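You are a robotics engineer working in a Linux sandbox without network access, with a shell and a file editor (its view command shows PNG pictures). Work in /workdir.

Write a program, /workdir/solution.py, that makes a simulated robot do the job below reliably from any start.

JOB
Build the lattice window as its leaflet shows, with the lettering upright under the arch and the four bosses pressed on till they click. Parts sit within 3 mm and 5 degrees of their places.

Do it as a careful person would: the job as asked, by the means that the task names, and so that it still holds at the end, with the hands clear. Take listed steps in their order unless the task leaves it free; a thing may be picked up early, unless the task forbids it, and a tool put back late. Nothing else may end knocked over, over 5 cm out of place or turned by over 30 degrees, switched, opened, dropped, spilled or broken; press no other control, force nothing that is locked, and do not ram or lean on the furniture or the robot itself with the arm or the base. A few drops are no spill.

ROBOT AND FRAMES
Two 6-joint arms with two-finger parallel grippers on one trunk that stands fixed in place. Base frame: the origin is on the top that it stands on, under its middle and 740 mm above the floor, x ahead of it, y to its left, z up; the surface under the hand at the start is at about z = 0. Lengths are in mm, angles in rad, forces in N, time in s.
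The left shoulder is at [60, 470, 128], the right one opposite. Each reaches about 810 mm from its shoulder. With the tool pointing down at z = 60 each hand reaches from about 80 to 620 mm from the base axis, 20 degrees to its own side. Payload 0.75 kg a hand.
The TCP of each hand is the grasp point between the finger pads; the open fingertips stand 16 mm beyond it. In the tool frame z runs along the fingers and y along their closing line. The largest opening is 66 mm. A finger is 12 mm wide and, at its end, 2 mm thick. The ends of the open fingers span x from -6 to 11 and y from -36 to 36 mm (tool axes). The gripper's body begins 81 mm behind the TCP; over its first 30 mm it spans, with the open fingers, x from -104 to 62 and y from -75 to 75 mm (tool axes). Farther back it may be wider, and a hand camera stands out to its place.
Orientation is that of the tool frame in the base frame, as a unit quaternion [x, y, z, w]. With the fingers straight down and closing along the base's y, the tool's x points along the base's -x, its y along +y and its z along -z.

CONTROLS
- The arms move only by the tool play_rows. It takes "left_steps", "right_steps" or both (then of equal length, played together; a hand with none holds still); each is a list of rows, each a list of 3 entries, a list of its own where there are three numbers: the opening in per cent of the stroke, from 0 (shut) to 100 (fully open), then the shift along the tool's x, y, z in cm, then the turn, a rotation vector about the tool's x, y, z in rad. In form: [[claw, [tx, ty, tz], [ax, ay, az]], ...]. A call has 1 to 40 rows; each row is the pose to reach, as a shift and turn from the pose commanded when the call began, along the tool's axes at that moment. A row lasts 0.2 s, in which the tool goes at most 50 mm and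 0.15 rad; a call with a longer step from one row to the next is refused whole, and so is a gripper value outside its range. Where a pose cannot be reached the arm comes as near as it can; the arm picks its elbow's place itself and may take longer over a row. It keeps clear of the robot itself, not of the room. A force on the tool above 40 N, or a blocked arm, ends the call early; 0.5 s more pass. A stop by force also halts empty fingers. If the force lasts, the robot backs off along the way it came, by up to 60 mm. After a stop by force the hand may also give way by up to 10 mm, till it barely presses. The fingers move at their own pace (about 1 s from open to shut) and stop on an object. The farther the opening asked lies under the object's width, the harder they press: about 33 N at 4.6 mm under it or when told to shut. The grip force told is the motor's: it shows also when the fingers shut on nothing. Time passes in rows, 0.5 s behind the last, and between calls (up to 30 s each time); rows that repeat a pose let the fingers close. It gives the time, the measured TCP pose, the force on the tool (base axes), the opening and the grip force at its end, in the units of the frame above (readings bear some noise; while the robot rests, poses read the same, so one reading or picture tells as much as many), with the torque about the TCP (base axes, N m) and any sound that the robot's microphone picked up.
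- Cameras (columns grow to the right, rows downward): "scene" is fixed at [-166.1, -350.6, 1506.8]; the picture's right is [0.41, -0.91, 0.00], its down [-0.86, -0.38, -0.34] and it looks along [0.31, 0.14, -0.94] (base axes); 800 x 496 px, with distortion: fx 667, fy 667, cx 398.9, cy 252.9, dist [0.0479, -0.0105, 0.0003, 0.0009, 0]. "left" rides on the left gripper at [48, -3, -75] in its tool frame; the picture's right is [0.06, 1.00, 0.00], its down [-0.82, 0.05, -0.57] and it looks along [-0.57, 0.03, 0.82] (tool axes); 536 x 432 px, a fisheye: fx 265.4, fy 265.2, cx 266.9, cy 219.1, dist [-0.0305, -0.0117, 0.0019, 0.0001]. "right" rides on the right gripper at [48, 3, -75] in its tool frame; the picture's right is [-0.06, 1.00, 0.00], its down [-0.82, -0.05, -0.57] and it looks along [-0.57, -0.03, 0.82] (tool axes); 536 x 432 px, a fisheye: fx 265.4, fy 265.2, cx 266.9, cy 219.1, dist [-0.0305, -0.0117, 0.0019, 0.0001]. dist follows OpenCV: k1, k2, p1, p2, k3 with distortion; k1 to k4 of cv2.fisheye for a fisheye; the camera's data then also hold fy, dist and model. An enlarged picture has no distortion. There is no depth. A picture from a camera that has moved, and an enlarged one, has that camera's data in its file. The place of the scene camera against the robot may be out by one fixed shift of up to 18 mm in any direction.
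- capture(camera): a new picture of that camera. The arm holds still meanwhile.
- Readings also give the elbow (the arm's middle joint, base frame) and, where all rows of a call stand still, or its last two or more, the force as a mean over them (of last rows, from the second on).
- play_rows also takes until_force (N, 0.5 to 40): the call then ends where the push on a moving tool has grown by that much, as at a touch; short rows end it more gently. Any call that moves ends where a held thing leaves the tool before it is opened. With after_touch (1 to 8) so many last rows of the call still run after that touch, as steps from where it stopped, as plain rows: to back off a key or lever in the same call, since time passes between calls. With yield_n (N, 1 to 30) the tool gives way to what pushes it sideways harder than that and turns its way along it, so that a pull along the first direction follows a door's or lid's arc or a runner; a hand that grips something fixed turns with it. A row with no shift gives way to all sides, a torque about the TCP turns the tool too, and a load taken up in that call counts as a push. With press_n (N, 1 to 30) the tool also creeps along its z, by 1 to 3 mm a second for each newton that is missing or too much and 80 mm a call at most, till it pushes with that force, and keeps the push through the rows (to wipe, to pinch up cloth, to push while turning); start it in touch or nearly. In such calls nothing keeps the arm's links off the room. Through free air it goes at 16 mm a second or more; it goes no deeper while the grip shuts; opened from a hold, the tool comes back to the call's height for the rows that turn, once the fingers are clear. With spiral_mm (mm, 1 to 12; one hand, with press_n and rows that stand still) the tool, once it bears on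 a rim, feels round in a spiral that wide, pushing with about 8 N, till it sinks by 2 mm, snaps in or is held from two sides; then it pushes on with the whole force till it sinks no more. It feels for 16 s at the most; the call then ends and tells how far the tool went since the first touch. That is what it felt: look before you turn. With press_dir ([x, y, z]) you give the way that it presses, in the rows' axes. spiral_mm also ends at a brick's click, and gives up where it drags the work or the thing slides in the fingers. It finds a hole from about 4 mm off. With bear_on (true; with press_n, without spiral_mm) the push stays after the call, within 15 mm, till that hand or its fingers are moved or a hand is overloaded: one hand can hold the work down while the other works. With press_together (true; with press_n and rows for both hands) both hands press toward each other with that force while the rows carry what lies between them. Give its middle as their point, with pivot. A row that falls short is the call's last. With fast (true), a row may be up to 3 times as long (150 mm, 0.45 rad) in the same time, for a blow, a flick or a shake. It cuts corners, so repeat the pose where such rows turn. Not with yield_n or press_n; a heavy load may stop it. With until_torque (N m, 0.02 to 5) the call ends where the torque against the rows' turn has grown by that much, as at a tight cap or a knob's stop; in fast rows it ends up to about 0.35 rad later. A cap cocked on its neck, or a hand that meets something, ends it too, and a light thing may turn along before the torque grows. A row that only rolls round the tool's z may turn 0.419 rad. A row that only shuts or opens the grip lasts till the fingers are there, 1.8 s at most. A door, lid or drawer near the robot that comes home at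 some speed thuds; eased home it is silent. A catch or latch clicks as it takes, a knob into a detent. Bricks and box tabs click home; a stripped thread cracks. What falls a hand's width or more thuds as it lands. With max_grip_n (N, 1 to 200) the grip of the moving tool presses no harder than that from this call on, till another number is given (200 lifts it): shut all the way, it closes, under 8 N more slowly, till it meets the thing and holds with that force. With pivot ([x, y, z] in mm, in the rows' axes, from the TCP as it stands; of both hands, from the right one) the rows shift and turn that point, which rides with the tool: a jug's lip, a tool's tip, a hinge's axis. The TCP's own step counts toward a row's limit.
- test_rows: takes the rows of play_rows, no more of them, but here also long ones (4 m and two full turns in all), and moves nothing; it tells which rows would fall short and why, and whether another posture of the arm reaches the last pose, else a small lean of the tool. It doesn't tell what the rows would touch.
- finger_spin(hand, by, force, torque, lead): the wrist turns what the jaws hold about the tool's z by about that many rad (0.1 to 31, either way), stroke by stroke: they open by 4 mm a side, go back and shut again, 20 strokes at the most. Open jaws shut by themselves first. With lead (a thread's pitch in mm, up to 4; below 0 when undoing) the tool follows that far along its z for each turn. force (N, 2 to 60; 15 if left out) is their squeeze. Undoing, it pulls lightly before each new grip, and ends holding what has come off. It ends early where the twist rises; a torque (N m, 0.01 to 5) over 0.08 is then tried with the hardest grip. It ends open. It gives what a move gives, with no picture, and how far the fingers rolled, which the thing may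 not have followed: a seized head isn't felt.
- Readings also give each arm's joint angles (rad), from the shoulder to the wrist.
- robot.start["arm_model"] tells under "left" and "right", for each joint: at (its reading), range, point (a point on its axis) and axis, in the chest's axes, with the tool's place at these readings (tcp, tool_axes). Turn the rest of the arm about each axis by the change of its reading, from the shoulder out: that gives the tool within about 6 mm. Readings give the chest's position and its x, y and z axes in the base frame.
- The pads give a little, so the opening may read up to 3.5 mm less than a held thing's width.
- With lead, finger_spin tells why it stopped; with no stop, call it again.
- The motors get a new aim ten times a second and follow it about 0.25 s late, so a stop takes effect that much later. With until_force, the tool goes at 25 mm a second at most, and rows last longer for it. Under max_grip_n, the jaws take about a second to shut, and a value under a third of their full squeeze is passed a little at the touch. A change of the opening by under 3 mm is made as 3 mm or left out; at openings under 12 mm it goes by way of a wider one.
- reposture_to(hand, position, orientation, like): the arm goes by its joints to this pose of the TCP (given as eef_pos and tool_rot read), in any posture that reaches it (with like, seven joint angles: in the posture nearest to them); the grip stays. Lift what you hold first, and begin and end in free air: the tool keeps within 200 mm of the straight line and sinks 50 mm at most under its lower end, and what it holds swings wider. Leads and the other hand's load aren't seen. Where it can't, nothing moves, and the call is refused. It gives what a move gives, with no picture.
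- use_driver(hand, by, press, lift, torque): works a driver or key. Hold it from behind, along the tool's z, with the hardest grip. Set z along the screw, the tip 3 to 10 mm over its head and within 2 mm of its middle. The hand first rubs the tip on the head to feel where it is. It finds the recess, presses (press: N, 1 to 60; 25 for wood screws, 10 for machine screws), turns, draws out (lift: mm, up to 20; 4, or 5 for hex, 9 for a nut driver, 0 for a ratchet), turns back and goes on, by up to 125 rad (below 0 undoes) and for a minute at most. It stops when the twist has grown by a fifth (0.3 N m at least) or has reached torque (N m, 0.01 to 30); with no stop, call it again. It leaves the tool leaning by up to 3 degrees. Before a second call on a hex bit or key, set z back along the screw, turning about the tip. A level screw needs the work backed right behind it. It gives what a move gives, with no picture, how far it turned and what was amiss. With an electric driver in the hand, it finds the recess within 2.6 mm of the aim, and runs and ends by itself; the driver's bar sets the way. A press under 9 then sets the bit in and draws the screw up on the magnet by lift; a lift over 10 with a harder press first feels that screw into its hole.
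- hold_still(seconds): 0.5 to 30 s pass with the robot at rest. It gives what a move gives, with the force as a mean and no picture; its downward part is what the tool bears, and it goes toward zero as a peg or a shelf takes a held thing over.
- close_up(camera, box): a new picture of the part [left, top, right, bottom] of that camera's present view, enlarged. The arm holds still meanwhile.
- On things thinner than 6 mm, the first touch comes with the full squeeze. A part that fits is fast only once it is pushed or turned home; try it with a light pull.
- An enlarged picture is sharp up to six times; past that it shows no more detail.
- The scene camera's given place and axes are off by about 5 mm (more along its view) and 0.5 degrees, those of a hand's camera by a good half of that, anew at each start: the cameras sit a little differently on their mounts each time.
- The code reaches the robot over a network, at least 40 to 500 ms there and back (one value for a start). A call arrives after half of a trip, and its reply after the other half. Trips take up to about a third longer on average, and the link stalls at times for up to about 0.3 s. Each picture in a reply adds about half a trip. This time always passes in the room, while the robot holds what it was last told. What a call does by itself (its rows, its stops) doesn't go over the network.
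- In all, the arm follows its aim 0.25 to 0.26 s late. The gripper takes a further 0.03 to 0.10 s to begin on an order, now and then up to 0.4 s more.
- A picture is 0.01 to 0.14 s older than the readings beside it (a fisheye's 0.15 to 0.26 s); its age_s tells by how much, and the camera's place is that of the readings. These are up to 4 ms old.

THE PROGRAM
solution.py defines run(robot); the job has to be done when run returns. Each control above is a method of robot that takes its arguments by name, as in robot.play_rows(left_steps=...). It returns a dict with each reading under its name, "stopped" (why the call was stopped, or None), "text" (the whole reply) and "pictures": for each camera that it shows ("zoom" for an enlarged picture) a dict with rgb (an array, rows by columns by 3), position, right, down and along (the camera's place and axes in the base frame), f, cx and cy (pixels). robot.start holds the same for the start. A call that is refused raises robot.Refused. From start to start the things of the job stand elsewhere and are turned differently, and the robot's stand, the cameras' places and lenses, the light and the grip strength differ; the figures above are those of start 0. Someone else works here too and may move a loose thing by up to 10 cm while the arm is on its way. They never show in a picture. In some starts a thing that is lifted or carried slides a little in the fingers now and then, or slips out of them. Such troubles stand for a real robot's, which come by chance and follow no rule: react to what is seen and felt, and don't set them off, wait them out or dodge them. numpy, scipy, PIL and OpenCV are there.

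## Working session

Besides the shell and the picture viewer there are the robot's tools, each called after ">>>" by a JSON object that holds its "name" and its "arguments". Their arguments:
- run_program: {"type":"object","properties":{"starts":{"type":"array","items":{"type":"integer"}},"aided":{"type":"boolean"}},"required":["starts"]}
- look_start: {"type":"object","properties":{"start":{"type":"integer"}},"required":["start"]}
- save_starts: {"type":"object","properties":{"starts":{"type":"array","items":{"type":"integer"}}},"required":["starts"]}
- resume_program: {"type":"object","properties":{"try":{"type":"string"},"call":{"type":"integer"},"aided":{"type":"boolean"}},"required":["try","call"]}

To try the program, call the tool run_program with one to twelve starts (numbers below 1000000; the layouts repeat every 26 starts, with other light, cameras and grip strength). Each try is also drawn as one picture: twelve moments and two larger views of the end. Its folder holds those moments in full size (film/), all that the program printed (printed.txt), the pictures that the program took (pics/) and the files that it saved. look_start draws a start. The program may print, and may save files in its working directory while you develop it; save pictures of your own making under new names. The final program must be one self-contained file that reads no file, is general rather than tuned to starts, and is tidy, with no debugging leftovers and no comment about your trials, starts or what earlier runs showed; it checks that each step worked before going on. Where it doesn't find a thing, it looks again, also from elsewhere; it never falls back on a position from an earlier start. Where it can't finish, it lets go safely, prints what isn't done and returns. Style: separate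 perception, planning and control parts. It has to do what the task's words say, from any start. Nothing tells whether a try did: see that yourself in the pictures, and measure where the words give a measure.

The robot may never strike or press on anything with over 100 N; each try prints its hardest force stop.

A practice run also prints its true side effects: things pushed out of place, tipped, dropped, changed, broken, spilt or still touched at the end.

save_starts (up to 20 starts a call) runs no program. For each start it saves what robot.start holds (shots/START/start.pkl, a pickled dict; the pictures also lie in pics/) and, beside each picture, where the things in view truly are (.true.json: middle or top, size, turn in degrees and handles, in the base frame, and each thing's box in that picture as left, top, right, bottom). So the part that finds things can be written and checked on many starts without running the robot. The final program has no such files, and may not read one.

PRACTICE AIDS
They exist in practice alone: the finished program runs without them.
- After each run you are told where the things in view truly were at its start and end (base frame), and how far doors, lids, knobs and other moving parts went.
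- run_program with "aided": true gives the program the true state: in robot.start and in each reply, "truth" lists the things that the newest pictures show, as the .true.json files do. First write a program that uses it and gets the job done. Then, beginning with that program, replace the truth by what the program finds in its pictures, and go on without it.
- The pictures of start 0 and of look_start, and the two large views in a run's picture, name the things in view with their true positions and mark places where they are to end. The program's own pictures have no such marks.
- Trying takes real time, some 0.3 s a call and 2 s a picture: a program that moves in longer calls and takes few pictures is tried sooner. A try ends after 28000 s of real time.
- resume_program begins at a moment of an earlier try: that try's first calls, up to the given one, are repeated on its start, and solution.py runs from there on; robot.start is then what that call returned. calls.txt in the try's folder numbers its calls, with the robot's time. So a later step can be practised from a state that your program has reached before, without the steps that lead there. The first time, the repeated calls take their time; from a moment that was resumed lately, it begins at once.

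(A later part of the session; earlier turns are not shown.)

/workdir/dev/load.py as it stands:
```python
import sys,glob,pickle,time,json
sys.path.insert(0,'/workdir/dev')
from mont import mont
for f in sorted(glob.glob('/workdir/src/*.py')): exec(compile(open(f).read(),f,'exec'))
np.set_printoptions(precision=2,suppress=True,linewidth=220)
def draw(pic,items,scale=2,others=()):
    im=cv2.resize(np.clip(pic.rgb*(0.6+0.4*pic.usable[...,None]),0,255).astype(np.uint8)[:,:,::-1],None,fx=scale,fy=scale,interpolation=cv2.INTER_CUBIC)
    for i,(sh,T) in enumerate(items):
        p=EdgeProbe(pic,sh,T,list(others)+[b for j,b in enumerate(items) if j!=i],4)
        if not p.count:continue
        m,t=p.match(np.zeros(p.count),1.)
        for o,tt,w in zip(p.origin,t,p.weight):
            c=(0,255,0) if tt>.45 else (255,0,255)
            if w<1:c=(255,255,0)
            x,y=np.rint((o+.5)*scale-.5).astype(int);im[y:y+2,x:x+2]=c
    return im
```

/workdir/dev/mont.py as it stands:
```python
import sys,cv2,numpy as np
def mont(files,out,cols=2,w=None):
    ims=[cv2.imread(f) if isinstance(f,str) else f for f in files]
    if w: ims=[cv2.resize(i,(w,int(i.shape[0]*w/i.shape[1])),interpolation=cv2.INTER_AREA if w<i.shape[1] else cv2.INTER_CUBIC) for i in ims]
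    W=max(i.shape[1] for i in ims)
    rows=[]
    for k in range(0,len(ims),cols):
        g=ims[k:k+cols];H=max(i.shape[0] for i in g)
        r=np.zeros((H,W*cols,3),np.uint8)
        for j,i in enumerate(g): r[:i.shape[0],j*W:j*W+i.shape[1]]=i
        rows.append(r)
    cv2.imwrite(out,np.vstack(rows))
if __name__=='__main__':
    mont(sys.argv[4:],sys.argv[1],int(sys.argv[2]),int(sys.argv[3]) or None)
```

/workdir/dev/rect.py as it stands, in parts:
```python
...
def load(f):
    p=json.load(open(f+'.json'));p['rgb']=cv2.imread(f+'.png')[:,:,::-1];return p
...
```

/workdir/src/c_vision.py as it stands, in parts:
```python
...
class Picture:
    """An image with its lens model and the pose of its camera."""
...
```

View /workdir/start0/pics/000_scene.png

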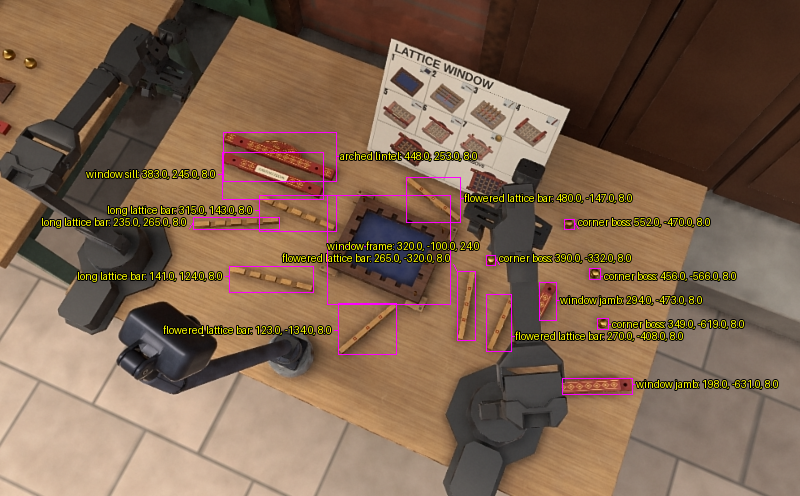

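View /workdir/dev/sheet0.jpg

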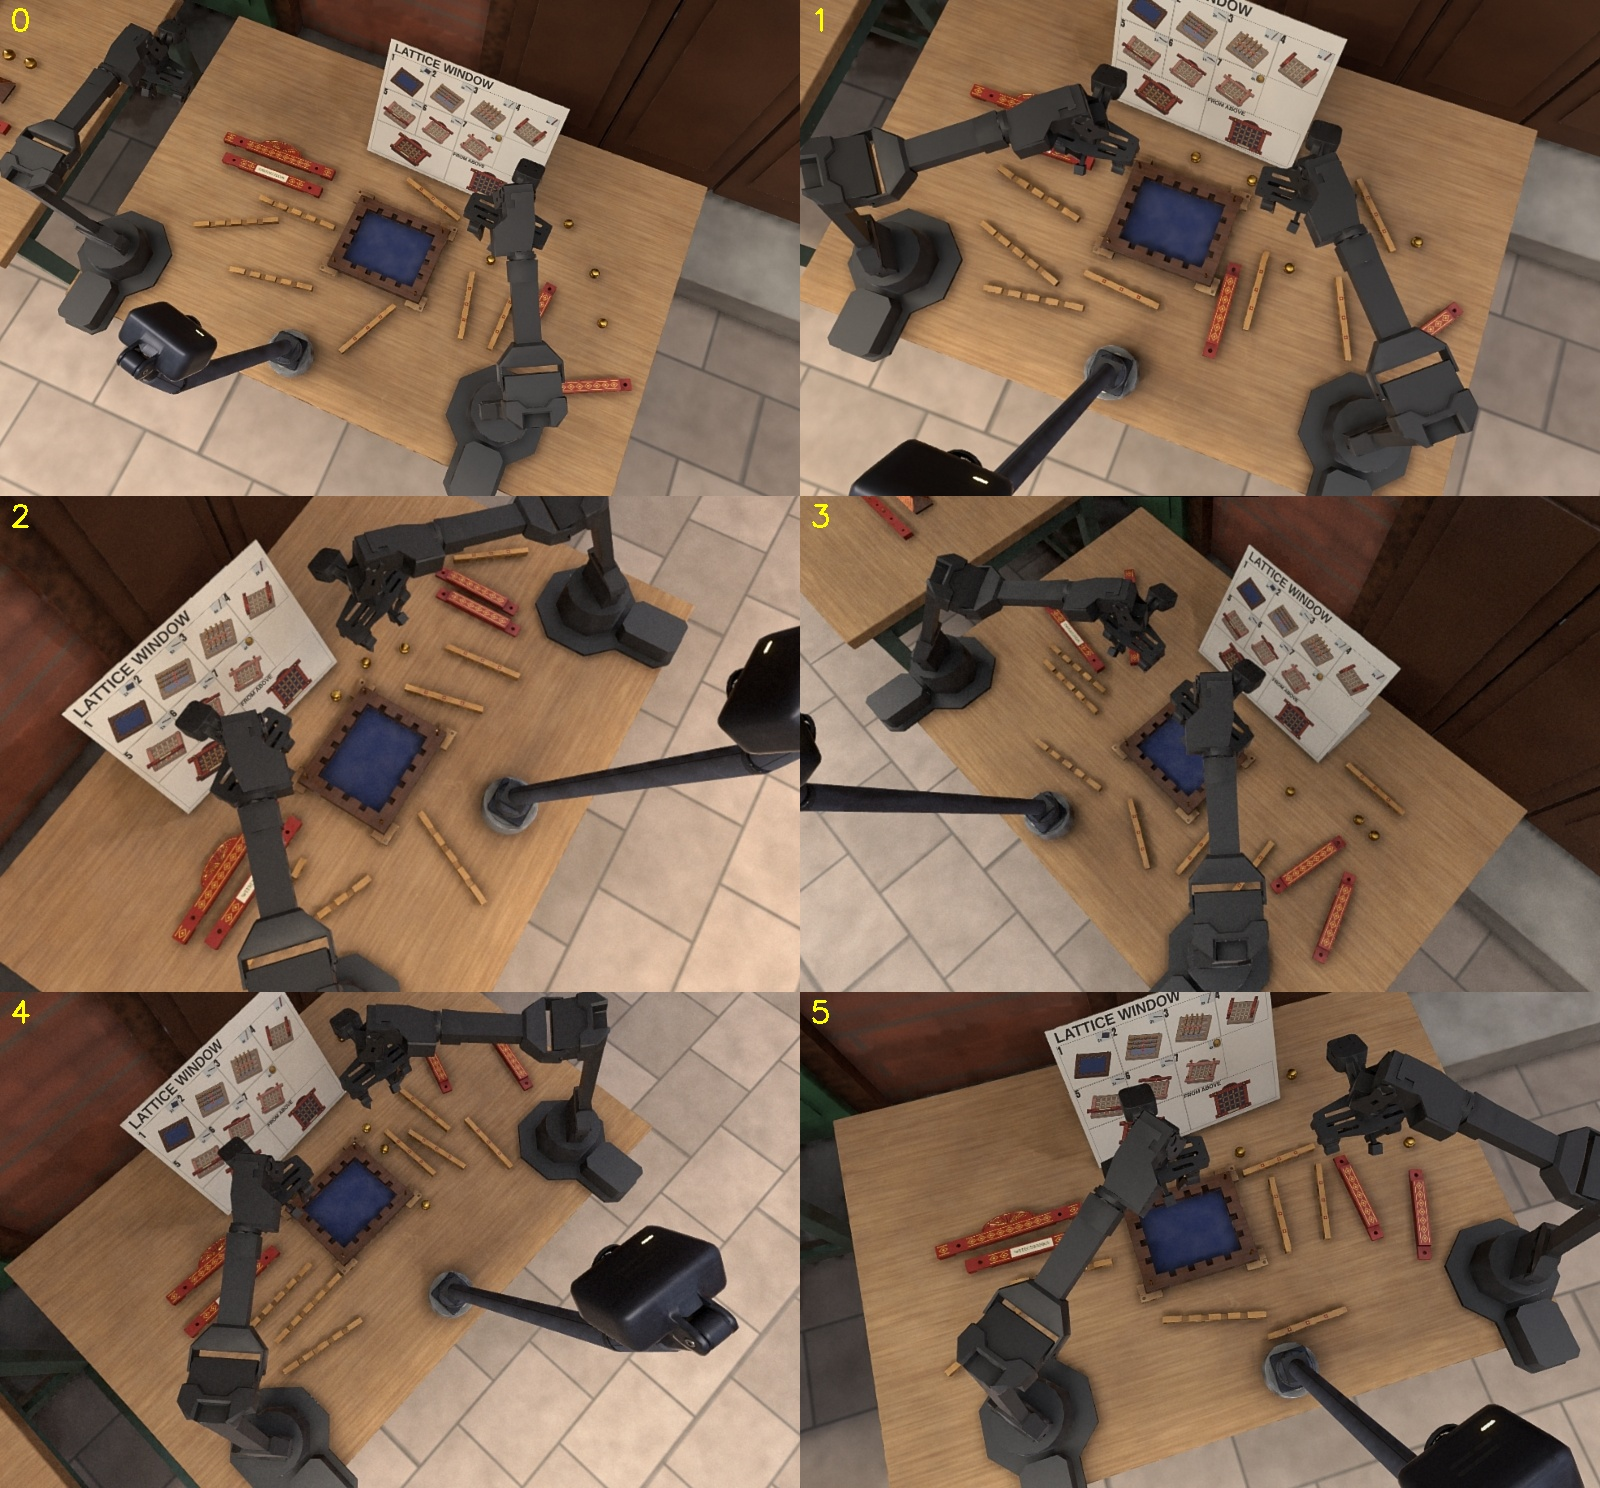

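```bash
cd /workdir && cat > dev/t1.py <<'E'
from load import *
L=pickle.load(open('runs/008_start0/log.pkl','rb'))
for t in L[0]['truth']: print(t['name'],t['centre'],t['yaw'])
ims=[]
for i,e in enumerate(L):
    if e['kind']=='pic' and e['tag'] in ('corner boss','long lattice bar','window jamb'):
        ims.append(e['pic']['rgb'][:,:,::-1]); print(i,e['tag'],e['pic']['rgb'].shape,e['pic']['f'],e['pic']['cx'],e['pic']['cy'],e['read'][:3,3])
print(L[i-5].keys())
mont(ims,'dev/a.jpg',5,400)
E
python3 dev/t1.py
python3 - <<'E'
import pickle,json,glob
import numpy as np
for s in range(26):
    th={}
    for f in glob.glob(f'/workdir/shots/{s}/pics/*.true.json'):
        for t in json.load(open(f))['things']: th[(t['name'],tuple(t['centre']))]=t
    N={'long lattice bar':'L','flowered lattice bar':'F','window jamb':'J','window sill':'S','arched lintel':'A','corner boss':'B','window frame':'W'}
    print(s,' '.join(sorted(f"{N.get(t['name'],t['name'])}{int(t['centre'][0])},{int(t['centre'][1])}"+(f"/{int(t['yaw'])}" if 'boss' not in t['name'] else '') for t in th.values())))
st=pickle.load(open('/workdir/shots/0/start.pkl','rb'))
print(st.keys()); print(st['arm_model']); print({k:v for k,v in st['pictures']['left'].items() if k!='rgb'});print({k:v for k,v in st['pictures']['scene'].items() if k!='rgb'})
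E
```

```text
long lattice bar [141.0, 124.0, 8.0] 99.0
long lattice bar [235.0, 265.0, 8.0] -63.0
long lattice bar [315.0, 143.0, 8.0] 90.0
flowered lattice bar [265.0, -320.0, 8.0] 12.0
flowered lattice bar [123.0, -134.0, 8.0] 155.0
flowered lattice bar [480.0, -147.0, 8.0] -107.0
flowered lattice bar [270.0, -408.0, 8.0] -2.0
window jamb [294.0, -473.0, 8.0] -6.0
window jamb [198.0, -631.0, 8.0] -63.0
window sill [383.0, 245.0, 8.0] 92.0
arched lintel [448.0, 253.0, 8.0] -88.0
corner boss [552.0, -470.0, 8.0] 141.0
corner boss [349.0, -619.0, 8.0] -49.0
corner boss [390.0, -332.0, 8.0] -71.0
corner boss [456.0, -566.0, 8.0] -36.0
window frame [320.0, -100.0, 24.0] -90.0
84 long lattice bar (432, 536, 3) 265.4 266.9 219.1 [ 72.6  47.8 169.2]
86 long lattice bar (432, 536, 3) 265.4 266.9 219.1 [ 88.9  57.4 109.8]
87 long lattice bar (536, 536, 3) 383.3 264.5 504.2 [ 88.9  57.4 109.8]
89 long lattice bar (432, 536, 3) 265.4 266.9 219.1 [ 69.4  50.  115.3]
90 long lattice bar (536, 536, 3) 543.2 267.6 485.4 [ 69.4  50.  115.3]
219 window jamb (432, 536, 3) 265.4 266.9 219.1 [ 291.3 -471.   136.8]
221 window jamb (432, 536, 3) 265.4 266.9 219.1 [ 297.3 -471.2   83.9]
222 window jamb (536, 536, 3) 383.3 264.5 504.2 [ 297.3 -471.2   83.9]
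224 window jamb (432, 536, 3) 265.4 266.9 219.1 [ 289.  -500.8   87.4]
225 window jamb (536, 536, 3) 543.2 267.6 485.4 [ 289.  -500.8   87.4]
228 corner boss (432, 536, 3) 265.4 266.9 219.1 [ 347.4 -616.7  135.7]
230 corner boss (432, 536, 3) 265.4 266.9 219.1 [ 350.6 -618.4   80.6]
231 corner boss (536, 536, 3) 383.3 264.5 504.2 [ 350.6 -618.4   80.6]
233 corner boss (432, 536, 3) 265.4 266.9 219.1 [ 328.8 -636.7   85.7]
234 corner boss (536, 536, 3) 543.2 267.6 485.4 [ 328.8 -636.7   85.7]
dict_keys(['kind', 'side', 'cam', 'tag', 'cmd', 'read', 'q', 'width', 'pic', 'rep', 'dt'])
0 A448,253/-88 B349,-619 B390,-332 B456,-566 B552,-470 F123,-134/155 F265,-320/12 F270,-408/-2 F480,-147/-107 J198,-631/-63 J294,-473/-6 L141,124/99 L235,265/-63 L315,143/90 S383,245/92 W320,-100/-90
1 A459,355/-90 B314,-254 B455,-478 B464,-122 B471,6 F156,45/85 F247,-205/-176 F254,-382/-156 F479,-382/42 J189,-155/4 J276,-535/-34 L154,266/-108 L282,280/77 L81,201/-82 S378,333/-89 W320,0/-90
2 A397,366/-88 B345,-189 B396,-118 B407,-24 B411,-452 F190,-244/-174 F216,-131/13 F301,-481/-142 F510,-271/-17 J257,-346/1 J284,-389/0 L189,341/-112 L264,382/-84 L45,137/156 S328,360/-90 W270,50/-90
3 A507,270/-129 B430,-342 B472,-159 B486,-541 B490,-495 F115,-167/-118 F195,-285/5 F229,-400/6 F571,-474/89 J291,-588/-161 J334,-480/-11 L107,71/-82 L244,227/-90 L290,256/93 S346,342/83 W320,-100/-90
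4 A453,293/-93 B187,-121 B357,-156 B427,-166 B649,-302 F183,-339/-7 F263,-241/9 F305,-190/0 F357,-298/1 J300,-550/163 J437,-415/-23 L130,274/-102 L213,239/-89 L278,266/92 S365,329/-90 W320,0/-90
5 A439,444/-88 B374,-406 B458,-55 B475,79 B602,-223 F300,-88/-7 F302,-182/166 F415,-126/95 F74,-65/-87 J219,-365/-17 J290,-257/3 L138,104/76 L231,525/117 L311,366/86 S378,410/-90 W320,100/-90
6 A539,449/-114 B424,-94 B454,45 B477,-190 B539,-197 F226,-105/14 F293,-278/-175 F302,-448/-28 F316,-50/-3 J299,-342/8 J482,-397/-94 L123,269/46 L237,395/-91 L289,371/77 S389,441/-84 W320,100/-90
7 A444,383/-90 B123,-213 B452,-30 B507,-285 B515,-236 F276,-509/-29 F329,-240/5 F381,-166/4 F566,-435/98 J295,-405/-10 J302,-295/7 L133,190/-99 L240,400/98 L293,289/-95 S381,343/-88 W320,0/-90
8 A435,202/-90 B438,-261 B478,-203 B538,-410 B568,-492 F167,-345/-178 F305,-399/2 F313,-253/6 F477,-375/93 J322,-512/-31 J402,-650/-10 L115,44/64 L178,281/-151 L309,170/-80 S369,199/-91 W320,-100/-90
9 A468,297/-94 B219,-201 B460,4 B461,-373 B537,-328 F277,-150/6 F292,-283/-7 F305,-328/0 F441,-237/70 J295,-383/12 J335,-542/30 L149,298/-123 L172,69/74 L284,299/-72 S402,311/-90 W320,0/-90
10 A398,362/-98 B322,-555 B355,-499 B444,-267 B464,-152 F147,-173/15 F288,-281/18 F333,-195/-7 F577,-352/127 J281,-436/-4 J336,-379/-3 L148,144/-95 L326,361/-89 L89,176/90 S247,404/86 W320,0/-90
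11 A520,406/-88 B147,-27 B297,-67 B426,-80 B92,-25 F211,-146/-179 F392,-457/-144 F398,-176/-135 F489,96/96 J199,-340/-8 J322,-280/1 L256,373/-95 L336,457/90 L87,222/94 S413,399/-102 W320,100/-90
12 A443,233/-89 B440,-331 B457,-138 B469,-78 B499,-436 F177,-49/92 F216,-380/171 F237,-273/-162 F282,-430/-4 J244,-617/-25 J300,-476/-3 L106,64/-103 L226,206/96 L283,171/-90 S355,258/104 W320,-100/-90
13 A509,331/68 B190,-16 B398,-252 B446,-166 B533,-390 F124,-91/25 F194,-227/-174 F305,-165/10 F516,-475/167 J269,-369/-176 J298,-436/-4 L246,264/-64 L322,290/-90 L62,208/147 S363,274/-89 W320,0/-90
14 A447,379/-98 B439,-221 B465,-143 B480,12 B97,-174 F255,-182/-170 F278,-253/-4 F532,-292/13 F570,-404/-152 J201,-335/19 J299,-414/2 L142,13/-72 L257,332/-75 L68,298/53 S341,371/95 W320,0/-90
15 A508,400/-84 B427,-110 B448,167 B453,80 B602,-221 F152,42/79 F302,-107/144 F367,-215/2 F479,-326/-16 J103,-251/-131 J371,-451/-141 L101,269/84 L219,385/-77 L276,409/-89 S371,379/-90 W320,100/-90
16 A492,364/-83 B258,-276 B367,-230 B511,-287 B98,-38 F260,-316/4 F305,-190/0 F309,-158/3 F477,-60/89 J316,-371/-3 J385,-464/-178 L115,239/33 L245,262/-81 L309,242/-95 S380,312/-97 W320,0/-90
17 A484,267/-92 B279,-151 B385,-169 B436,-233 B532,-401 F228,-213/15 F250,-273/5 F282,-346/166 F480,12/95 J283,-550/141 J313,-434/-8 L103,133/-123 L251,251/-98 L297,313/-92 S375,397/84 W320,0/-90
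18 A311,524/-57 B372,-309 B438,-257 B446,-134 B554,-114 F280,-86/-4 F281,-189/-1 F299,-226/4 F300,-134/-10 J143,-293/-164 J447,-452/13 L115,264/92 L292,295/-27 L468,432/87 S494,104/-95 W320,100/-90
19 A527,395/-120 B447,-120 B502,-179 B511,-445 B611,-292 F203,-182/-27 F383,-208/-1 F404,-299/-168 F461,-421/-86 J253,-371/178 J290,-441/-178 L139,19/-61 L155,245/122 L467,142/74 S336,335/-83 W320,0/-90
20 A465,312/-92 B259,-169 B284,-498 B460,13 B467,-170 F222,-251/1 F279,-290/175 F372,-494/-116 F80,-106/-149 J326,-386/0 J552,-449/59 L158,83/-97 L248,328/-91 L55,247/110 S364,339/80 W320,0/-90
21 A452,257/-86 B271,-323 B393,-256 B414,-604 B459,-542 F181,-314/53 F323,-449/-1 F417,-321/12 F540,-457/95 J261,-631/88 J372,-493/0 L114,143/-86 L159,249/95 L215,166/-86 S350,179/96
22 A431,445/-91 B220,-89 B281,-468 B353,-102 B467,-120 F272,-43/3 F342,-219/-178 F354,-156/178 F533,-190/-110 J270,-346/6 J277,-283/1 L201,383/-93 L270,337/-98 L351,432/87 S79,177/-53 W320,100/-90
23 A494,312/-67 B367,-346 B405,-279 B425,-168 B501,38 F143,-287/156 F199,-166/162 F421,-220/4 F526,-389/-151 J299,-562/-18 J320,-412/-15 L242,374/-109 L330,295/-93 L93,141/47 S376,315/-93 W320,0/-90
24 A489,437/93 B141,-164 B325,-192 B327,-101 B388,-150 F255,-140/0 F297,-275/-9 F403,-5/84 F492,-272/-35 J167,-333/6 J273,-488/39 L223,386/-91 L288,412/90 L59,193/-34 S369,395/79 W270,50/-90
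25 A528,377/-99 B398,-211 B445,-38 B478,57 B537,-262 F263,-473/138 F270,-220/5 F274,-275/178 F283,-155/-175 J277,-321/-2 J292,-378/-4 L226,326/73 L307,336/-92 L57,125/-153 S402,399/-106 W320,50/-90
dict_keys(['stopped', 'text', 'time', 'left_eef_pos', 'left_tool_rot', 'left_contact_force', 'left_torque', 'left_gripper_width', 'left_gripper_force', 'left_joint angles', 'left_elbow', 'right_eef_pos', 'right_tool_rot', 'right_contact_force', 'right_torque', 'right_gripper_width', 'right_gripper_force', 'right_joint angles', 'right_elbow', 'chest position', 'chest axes', 'pictures', 'arm_model'])
{'left': {'at': [0.00209, -0.06929, 0.0, 1.73259, -0.00192, 1.49016, 0.00227], 'range': [[-3.05433, 3.05433], [-1.81514, 1.22173], [0.0, 0.0], [0.03491, 3.10669], [-3.05433, 3.05433], [-1.8326, 2.19911], [-3.05433, 3.05433]], 'point': [[60.0, 470.0, -48.0], [60.0, 470.0, 0.0], [60.0, 470.0, 0.0], [98.7, 469.9, 303.4], [297.8, 469.5, 285.0], [397.4, 469.3, 275.7], [396.1, 469.5, 171.0]], 'axis': [[0.0, 0.0, -1.0], [0.0021, 1.0, 0.0], [0.0, 0.0, 0.0], [0.0021, 1.0, 0.0], [-0.9957, 0.0021, 0.0924], [0.0023, 1.0, 0.0019], [0.0119, -0.0019, 0.9999]], 'slides': [False, False, False, False, False, False, False], 'tcp': [395.1, 469.7, 76.0], 'tool_axes': [[-0.9999, -0.0008, 0.0111], [-0.0007, 1.0, 0.002], [-0.0111, 0.0019, -0.9999]]}, 'right': {'at': [0.50143, -0.1885, 0.0, 1.40359, -0.0007, 1.93854, 0.50091], 'range': [[-3.05433, 3.05433], [-1.81514, 1.22173], [0.0, 0.0], [0.03491, 3.10669], [-3.05433, 3.05433], [-1.8326, 2.19911], [-3.05433, 3.05433]], 'point': [[60.0, -470.0, -48.0], [60.0, -470.0, 0.0], [60.0, -470.0, 0.0], [62.0, -468.9, 305.9], [226.4, -378.8, 375.5], [308.6, -333.7, 410.4], [307.5, -334.4, 305.6]], 'axis': [[0.0, 0.0, 1.0], [-0.4807, 0.8769, 0.0], [0.0, 0.0, 0.0], [-0.4807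, 0.8769, 0.0], [0.822, 0.4506, 0.3482], [-0.4805, 0.877, -0.0006], [-0.0103, -0.0063, -0.9999]], 'slides': [False, False, False, False, False, False, False], 'tcp': [306.6, -335.0, 210.6], 'tool_axes': [[-1.0, 0.0005, 0.0095], [0.0005, 1.0, -0.0063], [-0.0095, -0.0063, -0.9999]]}}
{'position': array([349.3, 466. , 279.2]), 'right': array([-0.0605,  0.9981,  0.0024]), 'down': array([0.823 , 0.0484, 0.566 ]), 'along': array([ 0.5648,  0.0362, -0.8244]), 'f': 265.4, 'cx': 266.9, 'cy': 219.1, 'fy': 265.2, 'dist': array([-0.0305, -0.0117,  0.0019,  0.0001]), 'model': 'fisheye', 'age_s': 0.19}
{'position': array([-166.1, -350.6, 1506.8]), 'right': array([ 0.4078, -0.9131,  0.    ]), 'down': array([-0.8602, -0.3842, -0.3354]), 'along': array([ 0.3063,  0.1368, -0.9421]), 'f': 667.0, 'cx': 398.9, 'cy': 252.9, 'fy': 667.0, 'dist': array([ 0.0479, -0.0105,  0.0003,  0.0009,  0.    ]), 'model': 'radial', 'age_s': 0.085}
```

View /workdir/dev/a.jpg

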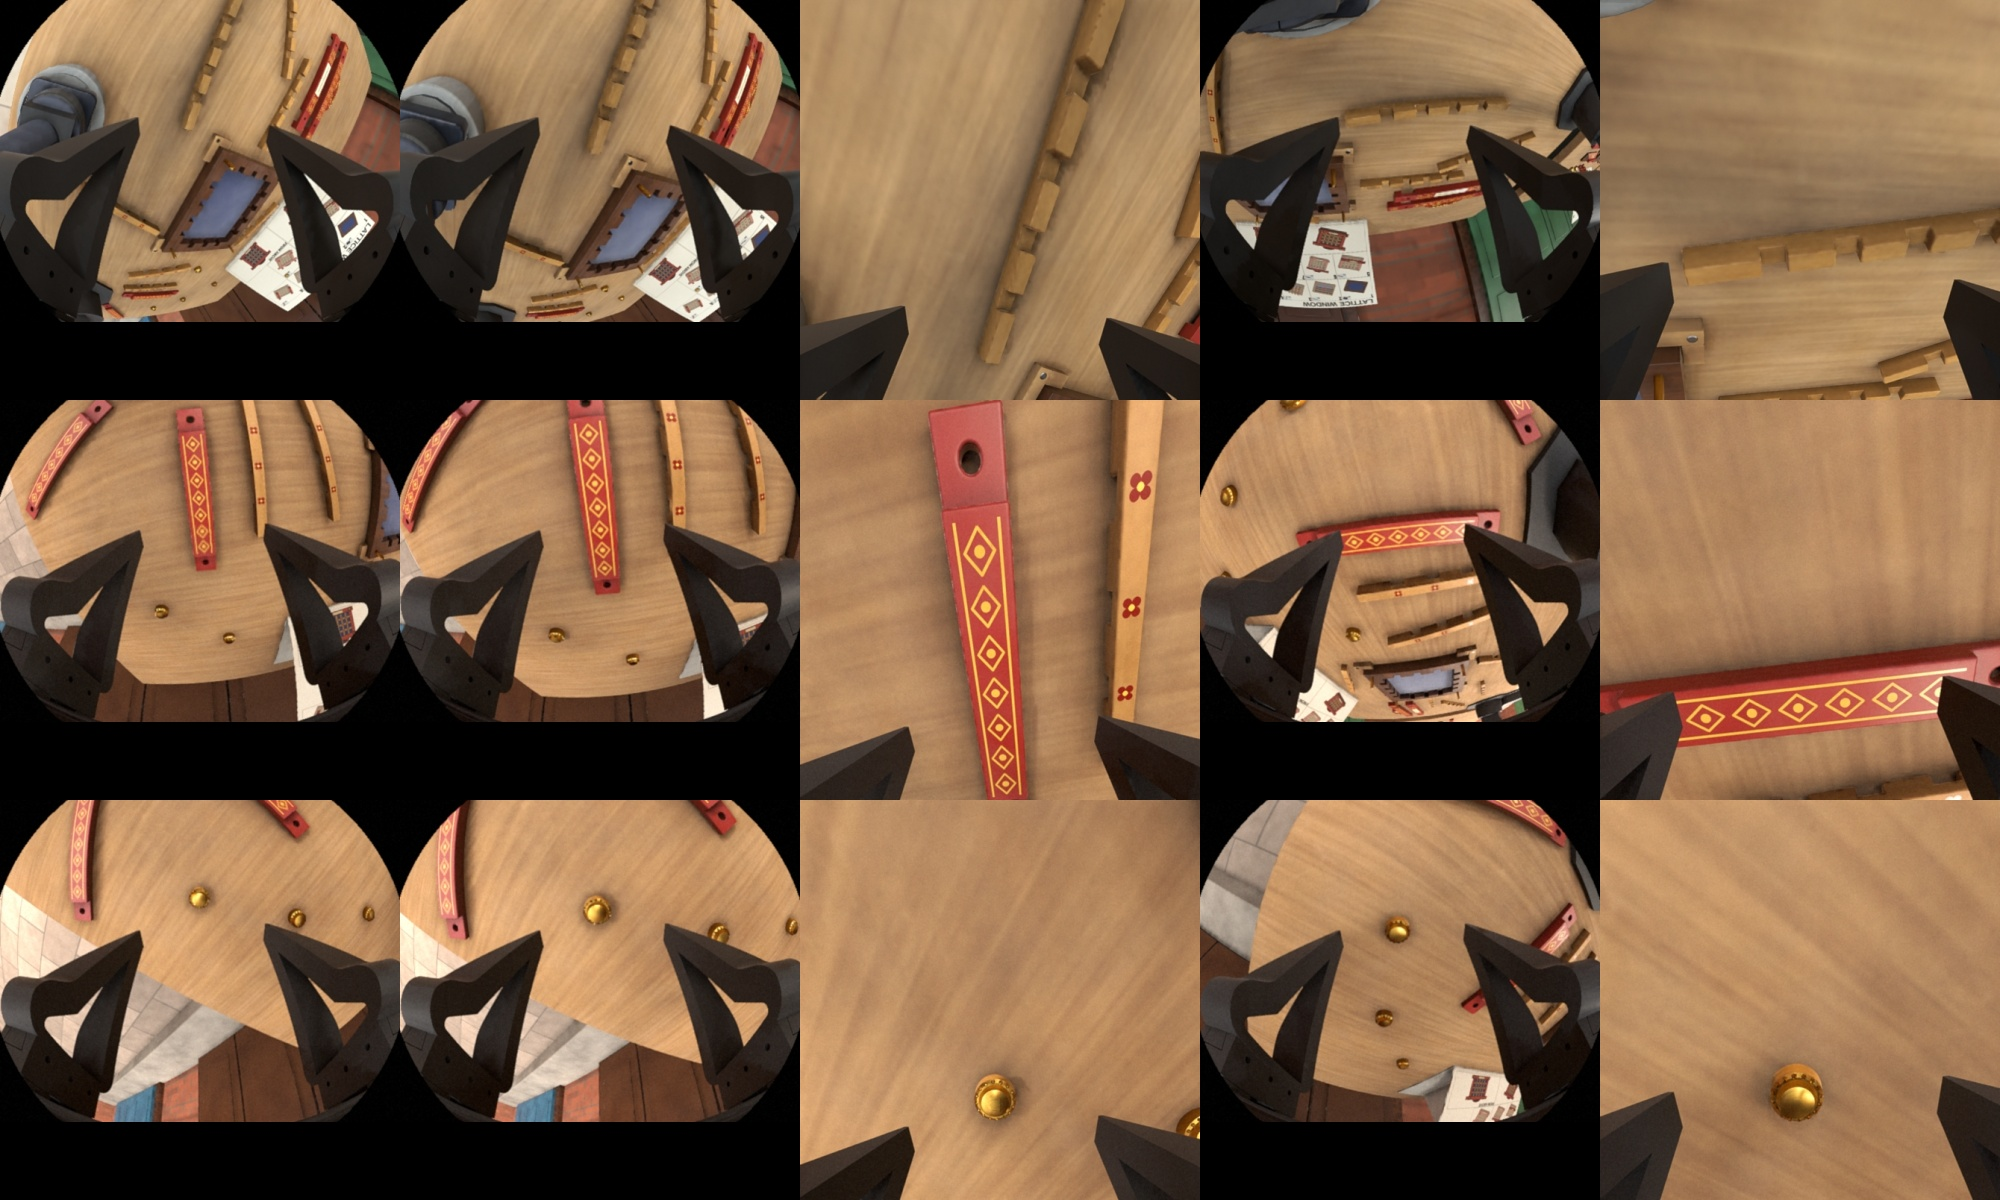

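```bash
cd /workdir && cat > dev/t2.py <<'E'
from load import *
ims=[]
for s,side in ((1,'left'),(3,'left'),(5,'right'),(8,'right'),(13,'right'),(17,'left')):
    st=pickle.load(open(f'shots/{s}/start.pkl','rb'))
    p=Picture(st['pictures'][side]);c=np.log(cv2.GaussianBlur(p.rgb,(0,0),1)+4)
    yb=c[...,1]-c[...,2];rg=c[...,0]-c[...,1]
    m=(p.usable>0)&(yb>.15)&(rg>.1)&(rg<.5)
    print(np.median(yb[m]),np.median(rg[m]))
    f=lambda a,k:cv2.cvtColor(np.clip(100+k*(a-np.median(a[m])),0,255).astype(np.uint8),cv2.COLOR_GRAY2BGR)
    ims+=[p.rgb.astype(np.uint8)[:,:,::-1],f(yb,500)]
mont(ims,'dev/a.jpg',4,480)
E
python3 dev/t2.py; grep -i -m3 leaflet -r runs/*/printed.txt runs/*/calls.txt shots/*/pics/*.true.json | cut -c1-100 | head; python3 - <<'E'
import json,glob
for f in sorted(glob.glob('/workdir/shots/*/pics/*.true.json'))+glob.glob('/workdir/runs/*/pics/*.true.json'):
    for t in json.load(open(f))['things']:
        if not any(k in t['name'] for k in('bar','jamb','sill','lintel','boss','frame')):print(f,t)
E
```

```text
0.32190728 0.26472783
0.31658626 0.26463604
0.30214763 0.2664473
0.33805513 0.29338026
0.34039164 0.2796123
0.33366966 0.27311373
```

View /workdir/dev/a.jpg

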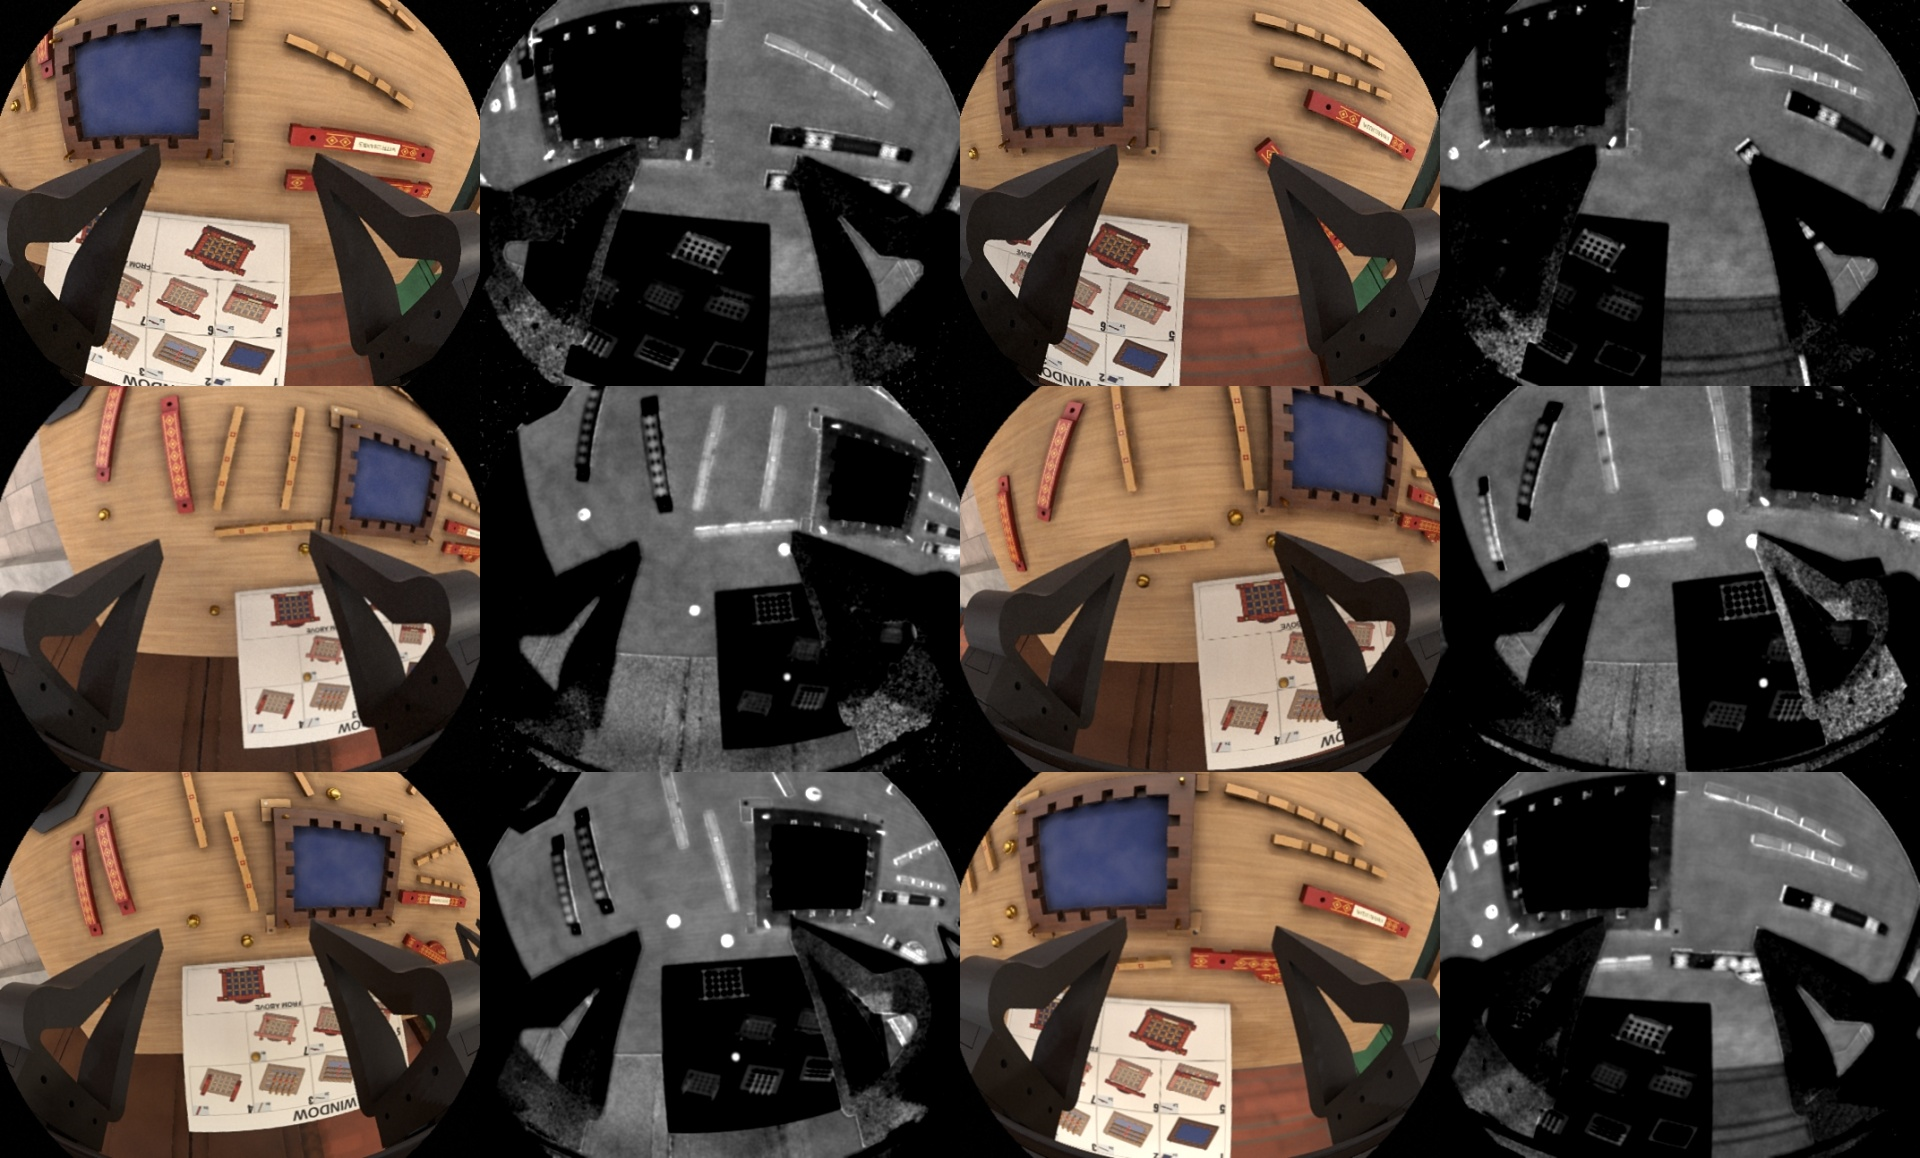

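```bash
cd /workdir && cp -r src dev/src_old
cat > dev/t3.py <<'E'
from load import *
ims=[]
for s in (0,4,7):
    L=pickle.load(open(f'runs/008_start{s}/log.pkl','rb'))
    for i,e in enumerate(L):
        if e['kind']=='pic' and e['tag'] in ('corner boss',) and e['pic']['f']>500:
            im=e['pic']['rgb'];c=np.log(cv2.GaussianBlur(im.astype(np.float32),(0,0),8)+4);yb=c[...,1]-c[...,2];yb[:,:150]=0;yb[:,400:]=0
            y,x=np.unravel_index(yb.argmax(),yb.shape)
            ims.append(cv2.resize(im[max(0,y-70):y+70,x-70:x+70,::-1],(500,500),interpolation=cv2.INTER_CUBIC))
    if s==0:
        print([e['rep']['text'] for e in L if e['kind']=='move'][5])
mont(ims,'dev/a.jpg',3)
E
python3 dev/t3.py
```

```text
time: 13.1
left_eef_pos: [140.5, 43.9, 161.7]
left_tool_rot: [0.26, 0.95, 0.112, 0.13]
left_contact_force: [0.3, -1.8, 4.9]
left_mean force: [0.07, -1.52, 4.86]
left_torque: [0.29, -0.12, 0.11]
left_gripper_width: 66.0
left_gripper_force: 0.0
left_joint angles: [1.527, 0.347, 0.0, 1.356, -0.316, 1.576, 1.014]
left_elbow: [67.1, 312.1, 390.0]
right_eef_pos: [301.3, -431.3, 228.8]
right_tool_rot: [0.002, 1.0, 0.001, -0.003]
right_contact_force: [9.9, 2.3, 5.7]
right_mean force: [9.22, 2.33, 6.12]
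right_torque: [-0.08, 0.27, -0.03]
right_gripper_width: 66.0
right_gripper_force: 0.0
right_joint angles: [0.157, -0.374, 0.0, 1.946, 0.003, 1.578, 0.159]
right_elbow: [6.0, -478.0, 428.9]
left joints allow a turn about the tool's z of: [4.014, -1.92]
chest position: [-0.0, 0.2, 127.8]
chest axes: [[1.0, 0.0, 0.0], [0.0, 1.0, 0.0], [0.0, 0.0, 1.0]]
```

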